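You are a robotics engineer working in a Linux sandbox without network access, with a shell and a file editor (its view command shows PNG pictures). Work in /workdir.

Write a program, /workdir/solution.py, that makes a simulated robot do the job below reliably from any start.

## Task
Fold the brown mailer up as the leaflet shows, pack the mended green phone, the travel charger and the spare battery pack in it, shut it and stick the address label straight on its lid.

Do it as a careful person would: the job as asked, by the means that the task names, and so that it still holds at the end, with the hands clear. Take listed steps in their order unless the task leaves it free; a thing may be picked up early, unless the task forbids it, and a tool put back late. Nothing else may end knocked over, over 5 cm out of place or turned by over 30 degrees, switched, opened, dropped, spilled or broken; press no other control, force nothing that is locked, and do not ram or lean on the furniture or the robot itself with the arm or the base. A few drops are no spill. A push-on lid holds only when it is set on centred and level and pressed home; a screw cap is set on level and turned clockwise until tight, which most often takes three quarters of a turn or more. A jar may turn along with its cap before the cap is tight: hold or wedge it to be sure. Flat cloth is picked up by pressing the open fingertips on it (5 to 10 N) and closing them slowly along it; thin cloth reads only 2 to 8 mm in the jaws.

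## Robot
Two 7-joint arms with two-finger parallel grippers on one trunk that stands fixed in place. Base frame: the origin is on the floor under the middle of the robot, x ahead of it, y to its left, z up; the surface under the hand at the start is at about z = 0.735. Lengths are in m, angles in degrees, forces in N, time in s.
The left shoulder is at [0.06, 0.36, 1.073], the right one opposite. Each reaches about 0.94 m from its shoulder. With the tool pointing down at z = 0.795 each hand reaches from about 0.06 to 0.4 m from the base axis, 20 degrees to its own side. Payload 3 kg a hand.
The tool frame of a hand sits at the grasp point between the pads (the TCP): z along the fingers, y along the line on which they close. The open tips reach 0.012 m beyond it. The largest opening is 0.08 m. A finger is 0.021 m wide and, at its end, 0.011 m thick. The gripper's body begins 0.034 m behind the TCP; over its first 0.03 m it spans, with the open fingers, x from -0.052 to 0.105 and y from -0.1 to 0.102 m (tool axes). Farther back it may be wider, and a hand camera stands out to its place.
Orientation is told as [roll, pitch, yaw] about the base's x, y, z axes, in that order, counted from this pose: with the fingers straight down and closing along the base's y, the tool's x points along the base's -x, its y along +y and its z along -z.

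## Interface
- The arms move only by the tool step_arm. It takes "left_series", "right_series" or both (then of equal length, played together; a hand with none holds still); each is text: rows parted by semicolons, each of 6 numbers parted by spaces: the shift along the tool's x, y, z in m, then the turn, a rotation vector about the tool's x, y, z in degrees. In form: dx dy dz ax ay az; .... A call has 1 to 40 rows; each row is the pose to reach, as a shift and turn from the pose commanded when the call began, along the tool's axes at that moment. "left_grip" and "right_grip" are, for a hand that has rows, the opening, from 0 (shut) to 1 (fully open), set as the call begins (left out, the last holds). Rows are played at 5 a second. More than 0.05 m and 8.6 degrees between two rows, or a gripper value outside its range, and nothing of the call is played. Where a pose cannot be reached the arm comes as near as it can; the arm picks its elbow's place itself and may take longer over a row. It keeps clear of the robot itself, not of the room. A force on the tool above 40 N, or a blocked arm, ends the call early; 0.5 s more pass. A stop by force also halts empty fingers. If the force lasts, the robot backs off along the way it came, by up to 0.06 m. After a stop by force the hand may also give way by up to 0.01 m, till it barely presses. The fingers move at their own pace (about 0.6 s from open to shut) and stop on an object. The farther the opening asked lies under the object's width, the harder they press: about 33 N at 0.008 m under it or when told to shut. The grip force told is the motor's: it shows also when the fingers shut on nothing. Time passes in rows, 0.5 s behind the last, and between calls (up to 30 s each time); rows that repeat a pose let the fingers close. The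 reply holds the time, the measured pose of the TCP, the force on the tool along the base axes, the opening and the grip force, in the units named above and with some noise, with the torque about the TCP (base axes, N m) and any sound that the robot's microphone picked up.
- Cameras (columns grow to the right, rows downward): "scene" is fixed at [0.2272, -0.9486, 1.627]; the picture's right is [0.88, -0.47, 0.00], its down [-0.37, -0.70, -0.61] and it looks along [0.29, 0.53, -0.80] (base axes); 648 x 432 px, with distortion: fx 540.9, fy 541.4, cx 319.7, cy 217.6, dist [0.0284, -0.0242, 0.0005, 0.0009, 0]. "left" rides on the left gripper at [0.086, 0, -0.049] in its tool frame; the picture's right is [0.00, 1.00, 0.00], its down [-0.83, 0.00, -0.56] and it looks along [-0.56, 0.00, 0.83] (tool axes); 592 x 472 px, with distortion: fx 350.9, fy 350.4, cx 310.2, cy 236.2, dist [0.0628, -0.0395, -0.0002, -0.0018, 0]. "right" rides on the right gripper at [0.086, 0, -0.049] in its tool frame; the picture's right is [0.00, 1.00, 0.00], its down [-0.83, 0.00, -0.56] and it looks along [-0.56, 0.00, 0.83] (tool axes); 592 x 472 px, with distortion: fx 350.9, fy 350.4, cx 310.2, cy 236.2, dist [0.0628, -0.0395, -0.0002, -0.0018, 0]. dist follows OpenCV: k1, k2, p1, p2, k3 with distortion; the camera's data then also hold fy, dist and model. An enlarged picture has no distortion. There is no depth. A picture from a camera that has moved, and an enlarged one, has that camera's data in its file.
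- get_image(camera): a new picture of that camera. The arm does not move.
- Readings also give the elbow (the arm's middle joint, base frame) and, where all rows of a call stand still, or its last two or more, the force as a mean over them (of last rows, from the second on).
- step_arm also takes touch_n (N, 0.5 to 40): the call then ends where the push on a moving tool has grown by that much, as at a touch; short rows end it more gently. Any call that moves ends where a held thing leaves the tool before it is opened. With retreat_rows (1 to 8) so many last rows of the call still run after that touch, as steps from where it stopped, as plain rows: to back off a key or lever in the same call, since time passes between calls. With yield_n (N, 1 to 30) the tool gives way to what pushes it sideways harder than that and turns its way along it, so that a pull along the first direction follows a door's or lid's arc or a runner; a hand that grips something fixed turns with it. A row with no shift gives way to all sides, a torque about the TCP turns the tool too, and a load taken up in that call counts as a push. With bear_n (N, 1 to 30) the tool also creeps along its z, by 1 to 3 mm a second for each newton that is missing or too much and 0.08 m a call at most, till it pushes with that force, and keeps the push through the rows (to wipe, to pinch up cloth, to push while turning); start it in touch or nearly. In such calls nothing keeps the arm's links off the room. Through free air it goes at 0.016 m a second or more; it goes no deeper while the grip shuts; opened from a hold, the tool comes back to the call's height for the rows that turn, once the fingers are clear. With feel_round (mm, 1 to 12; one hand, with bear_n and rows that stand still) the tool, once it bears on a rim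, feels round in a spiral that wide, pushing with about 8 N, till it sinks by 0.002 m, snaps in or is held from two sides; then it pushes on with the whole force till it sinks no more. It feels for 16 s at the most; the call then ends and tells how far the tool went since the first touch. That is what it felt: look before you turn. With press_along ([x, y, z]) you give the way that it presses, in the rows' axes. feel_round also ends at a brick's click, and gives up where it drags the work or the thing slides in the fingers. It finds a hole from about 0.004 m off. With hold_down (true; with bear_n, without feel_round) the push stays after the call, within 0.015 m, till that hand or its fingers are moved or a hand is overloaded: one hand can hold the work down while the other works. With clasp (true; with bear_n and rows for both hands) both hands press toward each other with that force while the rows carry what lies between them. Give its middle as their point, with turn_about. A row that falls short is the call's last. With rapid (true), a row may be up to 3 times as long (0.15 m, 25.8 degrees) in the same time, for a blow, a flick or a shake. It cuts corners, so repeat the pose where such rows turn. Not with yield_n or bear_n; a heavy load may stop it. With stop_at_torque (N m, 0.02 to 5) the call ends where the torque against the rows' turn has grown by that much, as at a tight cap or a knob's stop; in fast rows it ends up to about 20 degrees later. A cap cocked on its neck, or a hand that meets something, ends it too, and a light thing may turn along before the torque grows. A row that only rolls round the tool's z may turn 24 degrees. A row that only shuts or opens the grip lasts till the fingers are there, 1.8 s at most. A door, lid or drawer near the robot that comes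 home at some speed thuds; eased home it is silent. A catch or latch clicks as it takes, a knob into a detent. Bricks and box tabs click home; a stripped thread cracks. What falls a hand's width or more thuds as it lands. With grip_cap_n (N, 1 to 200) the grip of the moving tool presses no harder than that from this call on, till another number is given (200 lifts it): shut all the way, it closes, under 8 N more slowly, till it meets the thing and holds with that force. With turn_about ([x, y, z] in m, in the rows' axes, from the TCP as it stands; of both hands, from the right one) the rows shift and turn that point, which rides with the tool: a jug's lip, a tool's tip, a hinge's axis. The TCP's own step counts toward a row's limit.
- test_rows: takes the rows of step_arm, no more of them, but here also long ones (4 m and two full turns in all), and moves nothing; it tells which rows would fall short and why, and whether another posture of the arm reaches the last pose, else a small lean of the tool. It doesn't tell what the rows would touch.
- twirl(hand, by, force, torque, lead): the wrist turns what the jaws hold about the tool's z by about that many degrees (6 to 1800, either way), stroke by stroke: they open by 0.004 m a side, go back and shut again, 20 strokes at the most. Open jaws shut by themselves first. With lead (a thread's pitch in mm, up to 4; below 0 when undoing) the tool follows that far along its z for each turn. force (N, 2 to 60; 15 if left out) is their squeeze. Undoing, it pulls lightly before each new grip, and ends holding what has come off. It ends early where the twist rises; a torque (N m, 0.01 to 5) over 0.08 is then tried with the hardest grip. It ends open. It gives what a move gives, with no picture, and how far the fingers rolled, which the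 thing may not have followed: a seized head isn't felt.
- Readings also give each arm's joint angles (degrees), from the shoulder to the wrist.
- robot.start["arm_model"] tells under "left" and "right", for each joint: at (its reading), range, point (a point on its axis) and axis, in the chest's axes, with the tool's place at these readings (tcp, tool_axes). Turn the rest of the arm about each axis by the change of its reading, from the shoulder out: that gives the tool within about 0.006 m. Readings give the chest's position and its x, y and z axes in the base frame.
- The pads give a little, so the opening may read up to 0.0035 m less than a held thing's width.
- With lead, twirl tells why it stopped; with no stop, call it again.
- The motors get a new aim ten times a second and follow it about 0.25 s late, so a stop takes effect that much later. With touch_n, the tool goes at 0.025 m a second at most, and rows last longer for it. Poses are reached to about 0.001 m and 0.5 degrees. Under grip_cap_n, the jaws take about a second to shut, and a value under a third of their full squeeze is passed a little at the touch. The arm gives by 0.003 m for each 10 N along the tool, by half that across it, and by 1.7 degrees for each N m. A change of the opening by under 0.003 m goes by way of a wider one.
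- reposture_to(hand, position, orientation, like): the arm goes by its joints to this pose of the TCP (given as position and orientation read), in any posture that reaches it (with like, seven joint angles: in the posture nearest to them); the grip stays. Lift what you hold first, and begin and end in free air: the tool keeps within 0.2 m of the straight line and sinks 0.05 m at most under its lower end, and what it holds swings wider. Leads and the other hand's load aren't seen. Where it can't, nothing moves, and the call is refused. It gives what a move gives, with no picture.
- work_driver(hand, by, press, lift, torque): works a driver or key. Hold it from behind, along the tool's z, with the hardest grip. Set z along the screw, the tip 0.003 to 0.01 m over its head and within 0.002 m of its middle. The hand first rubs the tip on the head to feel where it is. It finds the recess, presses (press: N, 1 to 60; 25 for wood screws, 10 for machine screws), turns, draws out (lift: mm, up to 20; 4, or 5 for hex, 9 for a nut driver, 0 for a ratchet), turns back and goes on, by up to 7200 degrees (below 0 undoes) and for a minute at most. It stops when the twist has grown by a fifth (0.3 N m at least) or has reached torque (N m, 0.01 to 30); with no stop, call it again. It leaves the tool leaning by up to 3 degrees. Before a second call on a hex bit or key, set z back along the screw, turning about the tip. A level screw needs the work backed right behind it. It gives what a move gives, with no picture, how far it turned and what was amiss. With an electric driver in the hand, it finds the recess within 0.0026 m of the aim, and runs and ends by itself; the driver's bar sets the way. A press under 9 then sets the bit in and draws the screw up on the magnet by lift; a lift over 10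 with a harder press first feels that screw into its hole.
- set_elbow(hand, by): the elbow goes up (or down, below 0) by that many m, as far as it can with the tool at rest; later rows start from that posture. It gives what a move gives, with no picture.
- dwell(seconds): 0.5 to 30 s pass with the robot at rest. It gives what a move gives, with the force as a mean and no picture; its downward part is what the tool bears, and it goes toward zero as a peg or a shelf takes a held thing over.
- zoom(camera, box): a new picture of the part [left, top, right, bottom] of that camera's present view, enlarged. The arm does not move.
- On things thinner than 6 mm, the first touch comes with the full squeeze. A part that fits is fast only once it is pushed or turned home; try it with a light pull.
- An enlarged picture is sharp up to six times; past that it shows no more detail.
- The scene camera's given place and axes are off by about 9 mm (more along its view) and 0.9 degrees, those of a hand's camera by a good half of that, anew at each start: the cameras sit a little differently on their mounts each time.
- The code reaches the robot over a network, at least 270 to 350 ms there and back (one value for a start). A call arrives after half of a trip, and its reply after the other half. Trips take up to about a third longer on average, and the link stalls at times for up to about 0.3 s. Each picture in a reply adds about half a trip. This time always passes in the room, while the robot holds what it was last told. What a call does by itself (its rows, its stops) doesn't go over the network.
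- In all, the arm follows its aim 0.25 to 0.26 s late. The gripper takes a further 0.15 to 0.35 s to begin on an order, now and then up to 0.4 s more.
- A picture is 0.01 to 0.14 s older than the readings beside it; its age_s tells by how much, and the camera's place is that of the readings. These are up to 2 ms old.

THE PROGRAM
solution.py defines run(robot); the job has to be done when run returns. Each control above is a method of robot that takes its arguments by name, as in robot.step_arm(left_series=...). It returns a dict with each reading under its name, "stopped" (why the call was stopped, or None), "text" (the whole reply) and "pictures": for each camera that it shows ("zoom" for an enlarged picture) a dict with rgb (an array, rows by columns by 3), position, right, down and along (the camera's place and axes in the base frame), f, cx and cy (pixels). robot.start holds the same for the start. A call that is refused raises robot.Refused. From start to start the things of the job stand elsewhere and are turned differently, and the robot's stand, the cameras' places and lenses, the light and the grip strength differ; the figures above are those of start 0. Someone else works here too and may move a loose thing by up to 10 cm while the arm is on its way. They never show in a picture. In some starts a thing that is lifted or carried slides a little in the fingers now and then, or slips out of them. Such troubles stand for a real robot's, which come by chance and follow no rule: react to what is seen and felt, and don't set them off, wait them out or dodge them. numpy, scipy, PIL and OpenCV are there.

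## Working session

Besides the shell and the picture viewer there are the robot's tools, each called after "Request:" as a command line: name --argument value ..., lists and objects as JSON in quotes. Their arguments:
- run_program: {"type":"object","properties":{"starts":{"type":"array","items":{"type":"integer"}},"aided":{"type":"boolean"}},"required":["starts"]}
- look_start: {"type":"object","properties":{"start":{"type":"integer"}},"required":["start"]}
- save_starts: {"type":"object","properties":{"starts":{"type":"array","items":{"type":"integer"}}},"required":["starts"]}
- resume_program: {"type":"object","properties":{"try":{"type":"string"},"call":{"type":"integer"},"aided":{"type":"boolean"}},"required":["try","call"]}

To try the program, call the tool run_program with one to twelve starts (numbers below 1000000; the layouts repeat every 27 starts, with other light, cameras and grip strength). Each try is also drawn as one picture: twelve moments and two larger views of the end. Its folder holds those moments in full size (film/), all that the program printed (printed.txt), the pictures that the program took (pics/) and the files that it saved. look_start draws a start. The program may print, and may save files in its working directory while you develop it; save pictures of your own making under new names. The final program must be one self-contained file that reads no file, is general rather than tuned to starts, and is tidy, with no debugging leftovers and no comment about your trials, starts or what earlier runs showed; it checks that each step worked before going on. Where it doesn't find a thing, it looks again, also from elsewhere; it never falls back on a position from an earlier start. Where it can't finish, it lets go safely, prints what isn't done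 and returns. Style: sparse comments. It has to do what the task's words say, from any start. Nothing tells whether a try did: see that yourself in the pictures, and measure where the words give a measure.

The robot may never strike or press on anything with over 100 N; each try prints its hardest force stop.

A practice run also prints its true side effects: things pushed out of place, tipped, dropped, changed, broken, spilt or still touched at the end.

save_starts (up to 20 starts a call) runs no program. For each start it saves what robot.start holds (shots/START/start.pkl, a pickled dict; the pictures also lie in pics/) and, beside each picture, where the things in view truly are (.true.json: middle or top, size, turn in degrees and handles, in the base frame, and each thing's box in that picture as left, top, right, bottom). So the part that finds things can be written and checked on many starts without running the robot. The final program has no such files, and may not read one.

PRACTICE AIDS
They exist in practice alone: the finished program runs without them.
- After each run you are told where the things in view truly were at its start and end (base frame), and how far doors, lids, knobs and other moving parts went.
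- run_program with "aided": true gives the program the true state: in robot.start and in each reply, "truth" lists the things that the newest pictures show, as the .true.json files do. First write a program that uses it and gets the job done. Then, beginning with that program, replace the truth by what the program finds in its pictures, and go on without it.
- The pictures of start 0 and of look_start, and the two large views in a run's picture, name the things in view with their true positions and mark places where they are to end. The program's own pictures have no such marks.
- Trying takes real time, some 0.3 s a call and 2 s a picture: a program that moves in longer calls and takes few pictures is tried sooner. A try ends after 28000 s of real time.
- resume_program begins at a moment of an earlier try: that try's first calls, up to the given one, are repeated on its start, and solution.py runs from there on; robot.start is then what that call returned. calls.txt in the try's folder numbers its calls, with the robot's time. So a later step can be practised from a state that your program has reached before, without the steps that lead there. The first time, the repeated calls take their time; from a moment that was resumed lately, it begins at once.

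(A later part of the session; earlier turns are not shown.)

```bash
cd /workdir && ls -la . dev && cat dev/core.py
```

```text
.:
total 72
drwxr-xr-x  9 agent agent  4096 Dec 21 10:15 .
drwxr-xr-x 22 root  root   4096 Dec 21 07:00 ..
drwxr-xr-x  2 agent agent  4096 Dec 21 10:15 __pycache__
drwxr-xr-x  2 agent agent  4096 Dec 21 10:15 dev
-rw-r--r--  1 agent agent  3072 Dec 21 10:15 dry.py
-rwxr-xr-x  1 agent agent   132 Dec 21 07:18 l.sh
-rw-r--r--  1 agent agent  1025 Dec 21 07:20 m.py
-rwxr-xr-x  1 agent agent   151 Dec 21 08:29 mk.sh
drwxr-xr-x  2 agent agent  4096 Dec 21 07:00 pics
drwxr-xr-x 51 agent agent  4096 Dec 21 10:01 runs
drwxr-xr-x 22 agent agent  4096 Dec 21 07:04 shots
-rw-r--r--  1 agent agent 20326 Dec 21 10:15 solution.py
drwxr-xr-x  3 agent agent  4096 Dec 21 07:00 start0
drwxr-xr-x  2 agent agent  4096 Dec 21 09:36 tmp

dev:
total 132
drwxr-xr-x 2 agent agent 4096 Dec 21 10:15 .
drwxr-xr-x 9 agent agent 4096 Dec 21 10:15 ..
-rw-r--r-- 1 agent agent 2521 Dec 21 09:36 arm.py
-rw-r--r-- 1 agent agent 1436 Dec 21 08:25 armdata.py
-rw-r--r-- 1 agent agent 7797 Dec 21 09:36 core.py
-rw-r--r-- 1 agent agent 1233 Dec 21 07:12 e1.py
-rw-r--r-- 1 agent agent 1067 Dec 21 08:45 e10.py
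-rw-r--r-- 1 agent agent 1650 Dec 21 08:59 e11.py
-rw-r--r-- 1 agent agent  786 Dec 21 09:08 e12.py
-rw-r--r-- 1 agent agent 1474 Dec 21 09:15 e13.py
-rw-r--r-- 1 agent agent 2424 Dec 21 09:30 e14.py
-rw-r--r-- 1 agent agent 1029 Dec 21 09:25 e15.py
-rw-r--r-- 1 agent agent 2432 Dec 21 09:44 e16.py
-rw-r--r-- 1 agent agent 1349 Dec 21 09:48 e17.py
-rw-r--r-- 1 agent agent 1463 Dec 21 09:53 e18.py
-rw-r--r-- 1 agent agent 2539 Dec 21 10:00 e19.py
-rw-r--r-- 1 agent agent 1244 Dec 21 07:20 e2.py
-rw-r--r-- 1 agent agent  336 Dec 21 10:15 e20.py
-rw-r--r-- 1 agent agent 1905 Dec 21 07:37 e3.py
-rw-r--r-- 1 agent agent  615 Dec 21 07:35 e4.py
-rw-r--r-- 1 agent agent 1948 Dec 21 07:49 e5.py
-rw-r--r-- 1 agent agent 1830 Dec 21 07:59 e6.py
-rw-r--r-- 1 agent agent 1816 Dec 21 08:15 e7.py
-rw-r--r-- 1 agent agent 1342 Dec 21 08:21 e8.py
-rw-r--r-- 1 agent agent 1681 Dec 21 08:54 e9.py
-rw-r--r-- 1 agent agent 5257 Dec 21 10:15 fold.py
-rw-r--r-- 1 agent agent 5483 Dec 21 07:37 kin.py
-rw-r--r-- 1 agent agent 6062 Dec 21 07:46 lib.py
-rw-r--r-- 1 agent agent 2979 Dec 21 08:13 model.py
import numpy as np, cv2, time, pickle
from scipy.spatial.transform import Rotation as Rot
np.set_printoptions(precision=1,suppress=True,linewidth=200)
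_log=None
def print(*a):
    global _log
    if _log is None: _log=open('log.txt','w')
    _log.write(' '.join(str(x) for x in a)+'\n'); _log.flush()
def short(k): return ''.join(w[0] for w in k.replace('brown mailer ','').split()).upper()
R0=np.diag([-1.,1.,-1.])
X,Y,UP=np.eye(3)
HANDS=('left','right')
class Trouble(Exception): pass
def sin(a): return np.sin(np.radians(a))
def cos(a): return np.cos(np.radians(a))
def norm(v): return float(np.linalg.norm(v))
def rpy2R(o): return Rot.from_euler('xyz',o,degrees=True).as_matrix()@R0
def R2rpy(R): return Rot.from_matrix(R@R0.T).as_euler('xyz',degrees=True)
def unit(v):
    v=np.array(v,float); return v/norm(v)
def rot(axis,deg): return Rot.from_rotvec(unit(axis)*deg,degrees=True).as_matrix()
def Rz(d): return rot(UP,d)
def rotvec(R): return Rot.from_matrix(R).as_rotvec(degrees=True)
def frame(z,x=None,y=None):
    z=unit(z)
    if x is not None:
        x=np.array(x,float); x=unit(x-z*(x@z)); return np.c_[x,np.cross(z,x),z]
    y=np.array(y,float); y=unit(y-z*(y@z)); return np.c_[np.cross(y,z),y,z]
def interp(a,b,step=40,ang=8):
    rv=rotvec(a[1].T@b[1])
    n=int(max(1,np.ceil(norm(b[0]-a[0])/step),np.ceil(norm(rv)/ang)))
    return [(a[0]+(b[0]-a[0])*k/n,a[1]@Rot.from_rotvec(rv*k/n,degrees=True).as_matrix()) for k in range(1,n+1)]
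class Bot:
    """All lengths in mm."""
    def __init__(s,robot):
        s.r=robot; s.last=robot.start; s.ref=(np.zeros(3),np.eye(3)); s.truth={}
        s.cmd={h:s.pose(h) for h in HANDS}
        s.chain={h:Chain((robot.start.get('arm_model') or ARM)[h],np.array(robot.start['chest position'])) for h in HANDS}
    def posture(s,h,p,R,out=0):
        ch=s.chain[h]; best=None
        for q7 in (-45,-150,60):
            q=np.array([42,12,0,110,0,58,q7] if h=='left' else [-10,10,0,120,0,50,q7],float)
            for pp,RR in interp(ch.fk(q)[:2],(p,R),80,25): q,e=ch.ik(pp,RR,q,n=5,out=out)
            q,e=ch.ik(p,R,ch.ik(p,R,q,n=15,out=out)[0])
            if best is None or e<best[1]-.3: best=q,e
            if e<.5: break
        return best
    def fly(s,h,p,R,out=0):
        q,e=s.posture(h,p,R,out)
        if e>3: raise Trouble('out of reach')
        s.last=s.r.reposture_to(hand=h,position=[float(v)/1000 for v in p],orientation=[float(v) for v in R2rpy(R)],like=[float(v) for v in q])
        s.cmd[h]=(np.array(p,float),R); s.log(h,s.cmd[h]); print('   q',q,s.joints(h))
    def pose(s,h): return np.array(s.last[h+'_position'])*1000,rpy2R(s.last[h+'_orientation'])
    def force(s,h): return np.array(s.last.get(h+'_mean force',s.last[h+'_force']))
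    def width(s,h): return s.last[h+'_gripper_width']*1000
    def joints(s,h): return np.array(s.last[h+'_joint angles'])
    def sync(s,h): s.cmd[h]=s.pose(h)
    def rows(s,h,poses):
        p0,Ra=s.cmd[h]
        return ';'.join(' '.join('%.5f'%v for v in np.r_[Ra.T@(p-p0)/1000,rotvec(Ra.T@R)]) for p,R in poses)
    def log(s,h,goal):
        p,R=s.pose(h); c,M=s.ref
        ex=' | '.join(l for l in s.last['text'].split('\n') if not l.startswith(('time','left_','right_','chest','left joints','right joints','stops so')))
        print('#%d t=%.0f'%(s.r._n,s.last['time']),h[0],M.T@(p-c),'err',M.T@(p-goal[0]),'%.1f'%norm(rotvec(R.T@goal[1])),'F',M.T@s.force(h),'w %.1f'%s.width(h),'g %.0f'%gap(*[s.chain[k].balls(s.joints(k)) for k in HANDS]),
              'touch' if 'as much as was asked' in ex else ex[:200])
    def play(s,paths,grip={},soft=False,**kw):
        n=max(len(v) for v in paths.values())
        paths={h:v+[v[-1]]*(n-len(v)) for h,v in paths.items()}
        for i in range(0,n,40):
            a={h+'_series':s.rows(h,v[i:i+40]) for h,v in paths.items()}
            if i==0: a.update({h+'_grip':min(1,g/80) for h,g in grip.items() if g is not None})
            old=dict(s.cmd)
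            s.last=s.r.step_arm(**a,**kw)
            for h,v in paths.items():
                goal=s.cmd[h]=v[i:i+40][-1]; p=s.pose(h)[0]
                s.log(h,goal)
                if s.last['stopped']:
                    line=[old[h]]+v[i:i+40]
                    fine=[q for u,w in zip(line,line[1:]) for q in interp(u,w,.1,.2)]+[old[h]]
                    s.cmd[h]=min(fine,key=lambda q:norm(q[0]-p))
                    if 'as much as was asked' not in s.last['text']: s.sync(h)
                elif 'bear_n' in kw:
                    d=old[h][1]@np.array(kw.get('press_along',[0,0,1.]))
                    s.cmd[h]=(goal[0]+d*(d@(p-goal[0])),goal[1])
            if 'out of reach' in s.last['text']:
                for h in paths: s.sync(h)
                print([s.joints(h) for h in HANDS])
                if not soft: raise Trouble('out of reach')
            if s.last['stopped']:
                if not soft and 'as much as was asked' not in s.last['text']: raise Trouble(s.last['stopped'])
                break
        return s.last
    def via(s,h,poses,grip=None,step=40,ang=8,hold=0,**kw):
        path=[];cur=s.cmd[h]
        for q in poses:
            q=(np.array(q[0],float),q[1]); path+=interp(cur,q,step,ang); cur=q
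        return s.play({h:path+[path[-1]]*hold},{h:grip},**kw)
    def go(s,h,p,R=None,**kw): return s.via(h,[(p,s.cmd[h][1] if R is None else R)],**kw)
    def shift(s,h,d,**kw): return s.go(h,s.cmd[h][0]+d,**kw)
    def exact(s,h,p,R=None,tol=.6,n=2,**kw):
        R=s.cmd[h][1] if R is None else R
        s.go(h,p,R,hold=1,**kw)
        for i in range(n):
            if norm(s.pose(h)[0]-p)<tol: break
            s.sync(h); s.go(h,p,R,hold=1)
        s.sync(h)
    def touch(s,h,d,force=2,step=1):
        return bool(s.shift(h,d,touch_n=force,step=step,soft=True)['stopped'])
    def pic(s,cam,box=None,show=True):
        r=s.r.get_image(camera=cam) if box is None else s.r.zoom(camera=cam,box=[float(v) for v in box])
        if 'truth' in r:
            s.truth={t['name']:t for t in r['truth']}
            if show: print('  pic #%d'%s.r._n,cam,' '.join('%s=%.0f'%(short(k),t['now']) for k,t in sorted(s.truth.items()) if 'now' in t),[(t['centre'],t['yaw'],t['tilt']) for k,t in s.truth.items() if k=='brown mailer'])
        return list(r['pictures'].values())[0]
def project(pic,P):
    R=np.array([pic['right'],pic['down'],pic['along']]);q=(np.array(P)-np.array(pic['position'])*1000)@R.T
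    z=np.maximum(q[...,2],1);x=q[...,0]/z;y=q[...,1]/z
    if pic.get('dist') is not None:
        k1,k2,p1,p2,k3=pic['dist'];r2=np.minimum(x*x+y*y,1.6);g=1+k1*r2+k2*r2**2+k3*r2**3
        x,y=x*g+2*p1*x*y+p2*(r2+2*x*x),y*g+p1*(r2+2*y*y)+2*p2*x*y
    return np.stack([pic['f']*x+pic['cx'],pic.get('fy',pic['f'])*y+pic['cy']],-1)
def zoom_at(b,cam,ref,P,half):
    u,v=project(ref,P); H,W=ref['rgb'].shape[:2]; hh=half*H/W
    u=np.clip(u,half,W-half); v=np.clip(v,hh,H-hh)
    return b.pic(cam,[u-half,v-hh,u+half,v+hh])
def blank_pose(truth):
    piv={'back wall':(0,51.3),'front wall':(0,-51.3)}
    T={t['name']:t for t in truth}; m=T['brown mailer']
    flat=all(abs(t.get('now',0))<2 for t in truth)
    if flat: piv.update({'lid':(0,112.2),'tuck flap':(0,212.2)})
    for n,g in(('left',-1),('right',1)):
        piv.update({n+' outer wall':(g*93.3,0)})
        if flat: piv.update({n+' back ear':(g*90,82.7),n+' front ear':(g*90,-82.7),n+' inner wall':(g*161.1,0),n+' wall top':(g*154.4,0),n+' lid wing':(g*82,160.7)})
    A=[(0,0)];B=[m['centre'][:2]]
    for k,v in piv.items():
        if 'brown mailer '+k in T: A.append(v);B.append(T['brown mailer '+k]['pivot'][:2])
    A=np.array(A);B=np.array(B)*1000
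    a=(A-A.mean(0))@[1,1j];bb=(B-B.mean(0))@[1,1j]
    yaw=np.degrees(np.angle((bb*a.conj()).sum())) if len(A)>3 else m['yaw']
    M=Rz(yaw); c=B.mean(0)-M[:2,:2]@A.mean(0)
    return np.r_[c,738.5],M
```

```bash
cd /workdir && cat dev/arm.py dev/model.py dev/fold.py dev/e20.py && cat dry.py mk.sh l.sh m.py
```

```text
def skew(a): return np.array([[0,-a[2],a[1]],[a[2],0,-a[0]],[-a[1],a[0],0]])
HAND_BALLS=np.array([(0,y,-52,19) for y in np.linspace(-84,84,9)]+[(0,y*.93,-78,26 if abs(y)>50 else 32) for y in np.linspace(-84,84,9)]
    +[(0,0,-115,46),(0,0,-140,46),(0,0,-170,46),(0,-62,-120,28),(0,62,-120,28),(92,0,-58,22),(68,0,-75,12),(48,0,-90,12),(-40,0,-52,22),(-40,0,-66,22)])
class Chain:
    def __init__(s,model,chest):
        s.at=np.array(model['at']);s.lim=np.array(model['range'])
        s.pt=(np.array(model['point'])+chest)*1000;s.ax=np.array([unit(a) for a in model['axis']])
        s.p=(np.array(model['tcp'])+chest)*1000;s.R=np.array(model['tool_axes']).T
        s.K=[skew(a) for a in s.ax];s.KK=[k@k for k in s.K]
    def fk(s,q):
        R=np.eye(3);t=np.zeros(3);P=np.empty((7,3));A=np.empty((7,3))
        for i,d in enumerate(np.radians(q-s.at)):
            P[i]=R@s.pt[i]+t;A[i]=R@s.ax[i]
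            R=R@(np.eye(3)+np.sin(d)*s.K[i]+(1-np.cos(d))*s.KK[i]);t=P[i]-R@s.pt[i]
        return R@s.p+t,R@s.R,P,A
    def ik(s,p,R,q,n=40,out=None):
        q=np.array(q,float);lo=s.lim[:,0]+2;hi=s.lim[:,1]-2
        for i in range(n):
            pp,RR,P,A=s.fk(q)
            e=np.r_[p-pp,300*np.radians(rotvec(R@RR.T))]
            J=np.vstack([np.cross(A,pp-P).T,300*A.T])
            if out is not None:
                side=unit(np.cross(UP,P[4]-P[0]))*np.sign(P[0,1])
                e=np.r_[e,.3*(sin(out)*norm(np.cross(unit(P[4]-P[0]),P[3]-P[0]))-side@(P[3]-P[0]))]
                J=np.vstack([J,.3*np.r_[np.cross(A[:3],P[3]-P[:3])@side,0,0,0,0]])
            if norm(e)<.2: break
            d=J.T@np.linalg.solve(J@J.T+100*np.eye(len(e)),e)
            stuck=((q<=lo)&(d<0))|((q>=hi)&(d>0))
            if stuck.any():
                J[:,stuck]=0;d=J.T@np.linalg.solve(J@J.T+100*np.eye(len(e)),e)
            d=np.degrees(d);d*=min(1,15/np.abs(d).max())
            q=np.clip(q+d,lo,hi)
        return q,norm(e[:6])
    def balls(s,q):
        p,R,P,A=s.fk(q)
        w=P[5];z=R[:,2];k=p-z*207
        ex=[(w,55),(k,50),(k-z*35,50),((w+k)/2,50)]
        up=-A[4] if A[4]@(w-P[3])>0 else A[4]
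        side=-A[5]*np.sign(P[0,1])
        ex+=[(w+side*75,55),(w+side*82+up*70,42),(w+side*68+up*140,42),(w-side*15,52)]
        ex+=[(w+up*d,60) for d in(200,260,320)]+[(P[3]+A[3]*d,62) for d in(-60,0,60)]
        return np.vstack([np.c_[p+HAND_BALLS[:,:3]@R.T,HAND_BALLS[:,3]],[np.r_[a,r] for a,r in ex]])
def gap(a,b): return (np.linalg.norm(a[:,None,:3]-b[None,:,:3],axis=2)-a[:,None,3]-b[None,:,3]).min()
def _panels():
    P={'B':(None,None,None,[(-93.2,-51.3),(93.2,-51.3),(93.2,51.3),(-93.2,51.3)])}
    P['FW']=('B',(0,-51.3),(-1,0),[(-89.8,-51.3),(-89.8,-111.7),(-10.5,-111.7),(-8,-104.5),(0,-101.2),(8,-104.5),(10.5,-111.7),(89.8,-111.7),(89.8,-51.3)])
    P['BW']=('B',(0,51.3),(1,0),[(89.8,51.3),(89.8,112.2),(-89.8,112.2),(-89.8,51.3)])
    P['L']=('BW',(0,112.2),(1,0),[(82.4,112.2),(82.4,212.2),(-82.4,212.2),(-82.4,112.2)])
    P['TF']=('L',(0,212.2),(1,0),[(77.2,212.2),(77.2,245),(75,254),(69,262),(62,265.6),(54,267),(-54,267),(-62,265.6),(-69,262),(-75,254),(-77.2,245),(-77.2,212.2)])
    for n,g in(('L',-1),('R',1)):
        m=lambda pts:[(g*x,y) for x,y in pts]
        ear=[(90,55),(133,55),(136.8,58.5),(136.8,94.7),(111.5,108.7),(90,109.8)]
        P[n+'FE']=('FW',(g*90,0),(0,-g),m([(x,-y) for x,y in ear]))
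        P[n+'BE']=('BW',(g*90,0),(0,-g),m(ear))
        P[n+'OW']=('B',(g*93.2,0),(0,-g),m([(93.2,-51.3),(99,-52.8),(154.4,-52.8),(154.4,52.8),(99,52.8),(93.2,51.3)]))
        P[n+'WT']=(n+'OW',(g*154.4,0),(0,-g),m([(154.4,-48.7),(161.1,-48.7),(161.1,48.7),(154.4,48.7)]))
        P[n+'IW']=(n+'WT',(g*161.1,0),(0,-g),m([(161.1,-48.7),(219.4,-45.6),(219.4,45.6),(161.1,48.7)]))
        P[n+'LW']=('L',(g*82,0),(0,-g),m([(82,115),(91,117),(103,123),(115,133.5),(125,145),(133.7,156.7),(133.7,186.7),(82,204.4)]))
    return P
PANELS=_panels()
def panel_frames(ang):
    F={}
    for k,(par,piv,ax,pts) in PANELS.items():
        if par is None: F[k]=(np.eye(3),np.zeros(3));continue
        R,t=F[par];Q=rot([*ax,0],ang.get(k,0));p=np.array([*piv,0.])
        F[k]=(R@Q,t+R@(p-Q@p))
    return F
def panel_cloud(ang,step=4):
    out={}
    for k,(R,t) in panel_frames(ang).items():
        pts=np.array(PANELS[k][3],np.float32);lo=pts.min(0);hi=pts.max(0)
        G=[(x,y) for x in np.arange(lo[0],hi[0],step) for y in np.arange(lo[1],hi[1],step) if cv2.pointPolygonTest(pts,(float(x),float(y)),False)>0]
        for a,b in zip(pts,np.roll(pts,1,0)): G+=list(np.linspace(a,b,int(np.linalg.norm(a-b)/step*2)+2))
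        G=np.array(G);out[k]=np.c_[G,np.zeros(len(G))]@R.T+t
    return out
def box_dist(q,lo,hi):
    d=np.maximum(np.array(lo)-q,q-np.array(hi));return np.linalg.norm(np.maximum(d,0),axis=1)+np.minimum(d.max(1),0)
def hand_dist(p,R,w,pts):
    """mm, same frame; distances to fingers, body, camera"""
    q=(pts-p)@R;f=np.c_[q[:,0],np.abs(q[:,1])-w/2,q[:,2]]
    fin=np.minimum(box_dist(f,(-10.5,0,-8),(10.5,11.5,12)),box_dist(f-np.c_[0*f[:,0],np.clip((-8-f[:,2])*.55,0,15),0*f[:,0]],(-10.5,0,-34),(10.5,11.5,-8)))
    body=np.minimum(box_dist(q,(-21,-102,-60),(21,102,-34)),box_dist(q,(-32,-102,-100),(32,102,-55)))
    body=np.minimum(body,box_dist(q,(-46,-90,-200),(46,46,-100)))
    body=np.minimum(body,box_dist(q,(-52,-18,-77),(-20,18,-40)))
    cam=np.minimum(box_dist((q-[93,0,-59])@rot([0,1,0],-34),(-13,-13,-13),(13,13,13)),box_dist((q-[55,0,-85])@rot([0,1,0],-34),(-40,-7,-5),(40,7,5)))
    return fin.min(),body.min(),cam.min()
TIP,BACK=12,11
def heading(a): return np.array([cos(a),sin(a),0.])
def lean(d,t,x=None):
    """Tool axes with the wrist leaning by t toward heading d and the camera toward heading x."""
    return rot(heading(d+90),t)@frame(-UP,x=heading(d if x is None else x))
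def drop(R,w=0):
    """How far the fingers reach below the TCP."""
    return TIP*-R[2,2]+9*abs(R[2,0])+(w/2+10)*abs(R[2,1])
def vec(*p): return np.array(p,float)
def span(a,b,step): return np.linspace(a,b,int(np.ceil(abs(b-a)/step))+1)
class Job:
    def __init__(s,robot):
        s.b=Bot(robot); s.sc=robot.start['pictures'].get('scene') if 'pictures' in robot.start else None
        if s.sc is None: s.sc=s.b.pic('scene',show=False)
        s.A={}; s.c=None
    def place(s,c,M): s.c,s.M=s.b.ref=np.array(c,float),M
    def T(s,p,R): return s.c+s.M@p,s.M@R
    def at(s,h): return s.M.T@(s.b.pose(h)[0]-s.c)
    def aim(s,h): return s.M.T@(s.b.cmd[h][0]-s.c),s.M.T@s.b.cmd[h][1]
    def F(s,h): return s.M.T@s.b.force(h)
    def via(s,h,poses,**kw): return s.b.via(h,[s.T(p,R) for p,R in poses],**kw)
    def go(s,h,p,R=None,**kw): return s.via(h,[(p,s.aim(h)[1] if R is None else R)],**kw)
    def shift(s,h,d,**kw): return s.b.shift(h,s.M@d,**kw)
    def touch(s,h,d,*a): return s.b.touch(h,s.M@d,*a)
    def fly(s,h,p,R,out=20): s.b.fly(h,*s.T(p,R),out)
    def rep(s,tag,*pts,half=60,fit=False):
        seen={}
        for P in pts:
            u,v=project(s.sc,s.c+s.M@vec(*P)); hh=half*2/3
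            u=np.clip(u,half,648-half); v=np.clip(v,hh,432-hh)
            s.b.pic('scene',[u-half,v-hh,u+half,v+hh],show=False); seen.update(s.b.truth)
        new={short(k):t['now'] for k,t in seen.items() if 'now' in t}; s.A.update(new); m=seen.get('brown mailer')
        if fit and m: s.place(*blank_pose(list(seen.values())))
        print('>>',tag,' '.join('%s=%.0f'%kv for kv in sorted(new.items()) if abs(kv[1])>.9),m and (m['centre'],m['yaw'],m['tilt']))
    def hold(s,h,p,R,force=30,grip=70):
        b=s.b; p=vec(*p)
        s.go(h,p+UP*(drop(R,grip)+9),R,grip=grip,hold=1)
        b.touch(h,-UP*16)
        down=[float(v) for v in -R.T@UP]
        b.shift(h,0,hold=4,bear_n=force*.8,hold_down=True,press_along=down)
        side=b.force(h)*[1,1,0]
        b.shift(h,side/2.4,step=.7,hold=3,bear_n=force,hold_down=True,press_along=down)
    def let_go(s,h,up=15):
        b=s.b; b.sync(h); b.shift(h,UP*(up+12),step=12); b.sync(h)
    def pry(s,h,H,U,L,R,ang,push,w=0,shrink=0):
        """Lifts a flat panel's edge by friction. H: a point of its hinge, U: outward, L: its length."""
        P=lambda u,z:H+(u+BACK+w/2)*U+(z+TIP)*UP
        for attempt in range(3):
            s.via(h,[(P(L+5,25),R),(P(L+3,3),R)],grip=w,hold=1)
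            s.touch(h,-UP*12)
            s.touch(h,-U*14,2.5,1); s.shift(h,UP*0,hold=2); p1=s.at(h)
            for i in range(5):
                d=push-s.F(h)@U
                if d<.15*push: break
                s.shift(h,-U*min(d/2,4),step=1,hold=2)
            p0=s.aim(h)[0]; off=(p1-P(L,0))*[1,1,0]
            arc=lambda a:U*((L-shrink*a/ang)*cos(a)-L)+UP*(L-shrink*a/ang)*sin(a)
            s.via(h,[(p0+arc(a),R) for a in np.r_[100/L*np.array([.4,1]),span(200/L,ang,130/L)]],hold=2)
            held=s.F(h)@U>1.2
            s.rep('pried %s'%held,H+U*L*.4+UP*20)
            s.via(h,[(P(0,0)+off+U*(L*cos(a)+1+(ang-a)*.3)+UP*(L*sin(a)+1),R) for a in span(ang*.9,ang*.1,500/L)])
            if held: return off
        raise Trouble('panel would not lift')
    def front_wall(s):
        h,g='left','right'; H=vec(55,-51.3,0); U=-Y; L=60.4
        R=lean(0,0); RH=lean(122,30)
        s.fly(h,H+U*80+UP*150,R); s.fly(g,vec(-38,20,150),RH,45); s.hold(g,(-38,20,0),RH)
        off=s.pry(h,H,U,L,R,42,11)
        s.let_go(g); s.hold(g,(-45,150,0),RH)
        P=lambda u,z:H+off+(u+BACK)*U+(z+TIP)*UP
        def arc(a):
            if a<=90: return P(L*cos(a)+1.5*sin(a)-np.interp(a,[15,30,60,90],[1,3,1,0]),L*sin(a)-np.interp(a,[15,45,90],[9,10,10]))
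            return P(50*cos(a)+1.5*sin(a),50*sin(a)-1.5*cos(a))
        s.via(h,[(arc(15)+U*6,R)]+[(arc(a),R) for a in span(15,135,4)])
        s.via(h,[(arc(a),R) for a in span(137,165,2)],touch_n=18); s.rep('FW bent',(0,-30,20))
        s.b.sync(h)
        s.via(h,[(arc(a),R) for a in span(135,80,12)]+[(arc(80)+UP*40,R)])
        s.let_go(g,100)
    def pinch(s,h,p,R,w=40,up=45):
        s.via(h,[(p-R[:,2]*up,R),(p,R)],grip=w,hold=1)
        s.shift(h,UP*0,grip=0,hold=4)
        if not 0.5<s.b.width(h)<14: raise Trouble('nothing between the fingers')
    def release(s,h,w=40,up=45):
        s.shift(h,UP*0,grip=w,hold=3); s.shift(h,-s.aim(h)[1][:,2]*up)
    def carry(s,h,c,yaw):
        p,R=s.aim(h); c=np.r_[c,s.c[2]]; y0=rotvec(s.M)[2]; turn=(yaw-y0+180)%360-180
        n=int(max(abs(turn)/4,norm(c-s.c)/12))+1
        s.b.via(h,[(s.c+(c-s.c)*k+Rz(y0+turn*k)@p,Rz(y0+turn*k)@R) for k in np.linspace(0,1,n+1)[1:]],hold=1)
        s.place(c,Rz(yaw))
    def back_wall(s):
        h,g='right','left'; H=vec(0,51.3,0); U=Y; L=215.7
        R=lean(0,0,0); RH=lean(-90,22)
        s.via(g,[(vec(0,25,100),RH)]); s.hold(g,(0,25,0),RH)
        s.fly(h,H+U*(L+16)+UP*150,R,30)
        off=s.pry(h,H,U,L,R,38,4.5,shrink=4); s.rep('lid rest',(0,150,20))
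        s.shift(h,vec(0,25,80))
def run(robot):
    j=Job(robot); j.place(*blank_pose(robot.start['truth']))
    j.front_wall(); j.rep('FW rest',(0,0,20),half=90,fit=True)
    j.b.shift('right',vec(0,-120,50))
    j.pinch('left',vec(28,-54,47),lean(0,0)); j.carry('left',(530,-220),175); j.release('left'); j.rep('carried',(0,0,20),half=90,fit=True)
    j.back_wall()
"""kinematic dry run of solution.py: python3 dry.py START"""
import sys,pickle,json,os,numpy as np
os.chdir('/workdir/tmp')
G={};exec(open('/workdir/solution.py').read(),G)
S=int(sys.argv[1]);st=pickle.load(open('/workdir/shots/%d/start.pkl'%S,'rb'))
t=json.load(open('/workdir/shots/%d/pics/000_scene.true.json'%S));st['truth']=t if isinstance(t,list) else t['things']
class Mock:
    class Refused(Exception): pass
    def __init__(s):
        s.start=st;s.F=[0,0,0];s._n=1;s.t=0;s.ch={h:G['Chain'](st['arm_model'][h],np.array(st['chest position'])) for h in G['HANDS']}
        s.q={h:np.array(st[h+'_joint angles']) for h in s.ch};s.w={h:.08 for h in s.ch}
        s.p={h:(np.array(st[h+'_position'])*1000,G['rpy2R'](st[h+'_orientation'])) for h in s.ch};s.ming=999
    def reply(s,text='',stopped=None):
        s._n+=1;r={'time':s.t,'text':text,'stopped':stopped}
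        for h in s.ch: r.update({h+'_position':s.p[h][0]/1000,h+'_orientation':G['R2rpy'](s.p[h][1]),h+'_force':s.F,h+'_torque':[0,0,0],h+'_gripper_width':max(s.w[h],.002),h+'_gripper_force':0,h+'_joint angles':s.q[h]})
        return r
    def step_arm(s,**k):
        rows={h:[np.array(r.split(),float) for r in k[h+'_series'].split(';')] for h in s.ch if h+'_series' in k};p0=dict(s.p);txt='';stop=None
        n=len(list(rows.values())[0]);assert n<=40
        if 'touch_n' in k: n=max(1,n*2//3);stop='touch';txt='as much as was asked'
        for h in rows:
            if h+'_grip' in k: s.w[h]=k[h+'_grip']*.08;assert 0<=s.w[h]<=.08
        bad=0;g=999
        for i in range(n):
            for h,v in rows.items():
                new=(p0[h][0]+p0[h][1]@v[i][:3]*1000,p0[h][1]@G['Rot'].from_rotvec(v[i][3:],degrees=True).as_matrix())
                d=G['rotvec'](s.p[h][1].T@new[1])
                assert G['norm'](new[0]-s.p[h][0])<=50.01 and G['norm'](d)<=(8.6 if G['norm'](d[:2])>.01 else 24),'row too long'
                s.p[h]=new;s.q[h],e=s.ch[h].ik(*new,s.q[h],n=12);bad=max(bad,e)
            g=min(g,G['gap'](*[s.ch[h].balls(s.q[h]) for h in s.ch]))
        if bad>2 or g<45: print('!! call',s._n+1,list(rows),'ik %.0f gap %.0f'%(bad,g),[s.q[h] for h in rows])
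        s.t+=n*.2+1;return s.reply(txt,stop)
    def reposture_to(s,hand,position,orientation,like=None):
        s.q[hand]=np.array(like);s.p[hand]=(np.array(position)*1000,G['rpy2R'](orientation));s.t+=3;return s.reply()
    def dwell(s,seconds): s.t+=seconds;return s.reply()
    def get_image(s,camera,box=None):
        r=s.reply();r['pictures']={camera:st['pictures'][camera]};T=[dict(x) for x in st['truth']]
        names={x['name'] for x in T}
        for k in('front wall','back wall','lid','tuck flap'):
            if 'brown mailer '+k not in names and len(sys.argv)>2: T.append({'name':'brown mailer '+k,'now':0})
        for x in T:
            if 'now' in x and len(sys.argv)>2: x['now']=float(sys.argv[2])
        r['truth']=T;return r
    zoom=get_image
if 'Job' in G: G['Job'].F=lambda s,h:np.array([20.,20.,20.])*np.sign(s.at(h)+1e-3)
m=Mock();G['run'](m);print('dry ok',m._n,'calls',round(m.t),'s')
#!/bin/bash
cd /workdir; cat dev/core.py dev/arm.py dev/armdata.py dev/model.py dev/fold.py dev/$1.py > solution.py; python3 -m py_compile solution.py
#!/bin/bash
d=$(ls -d /workdir/runs/*_* | tail -1); echo $d; cat $d/log.txt | cut -c1-260 | tail -${1:-200}; tail -5 $d/printed.txt
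import sys,glob,cv2,numpy as np,os
d=sorted(glob.glob('/workdir/runs/*_*'))[-1]
a=sys.argv[1:]
if a and a[0].startswith('r'): d=glob.glob('/workdir/runs/%s_*'%a[0][1:].zfill(3))[0]; a=a[1:]
fs=[f for f in sorted(glob.glob(d+'/pics/*.png')) if not os.path.basename(f).startswith('000')]
if a:
    sel=[]
    for x in a:
        if ':' in x:
            q=[int(v) if v else None for v in x.split(':')]; sel+=fs[slice(*q)]
        else: sel.append(fs[int(x)])
    fs=sel
n=len(fs);cols=1 if n==1 else 2 if n<=4 else 3 if n<=9 else 4;w={1:640,2:600,3:440,4:350}[cols];h=int(w*.72)
ims=[]
for f in fs:
    im=cv2.imread(f);k=min(w/im.shape[1],h/im.shape[0]);im=cv2.resize(im,None,fx=k,fy=k,interpolation=cv2.INTER_AREA)
    o=np.zeros((h,w,3),np.uint8);o[:im.shape[0],:im.shape[1]]=im[:h,:w];cv2.putText(o,os.path.basename(f)[:-4],(3,16),0,.55,(0,255,255),2);ims.append(o)
while len(ims)%cols: ims.append(ims[0]*0)
cv2.imwrite('/workdir/tmp/m.png',np.vstack([np.hstack(ims[i:i+cols]) for i in range(0,len(ims),cols)]));print(d,n)
```

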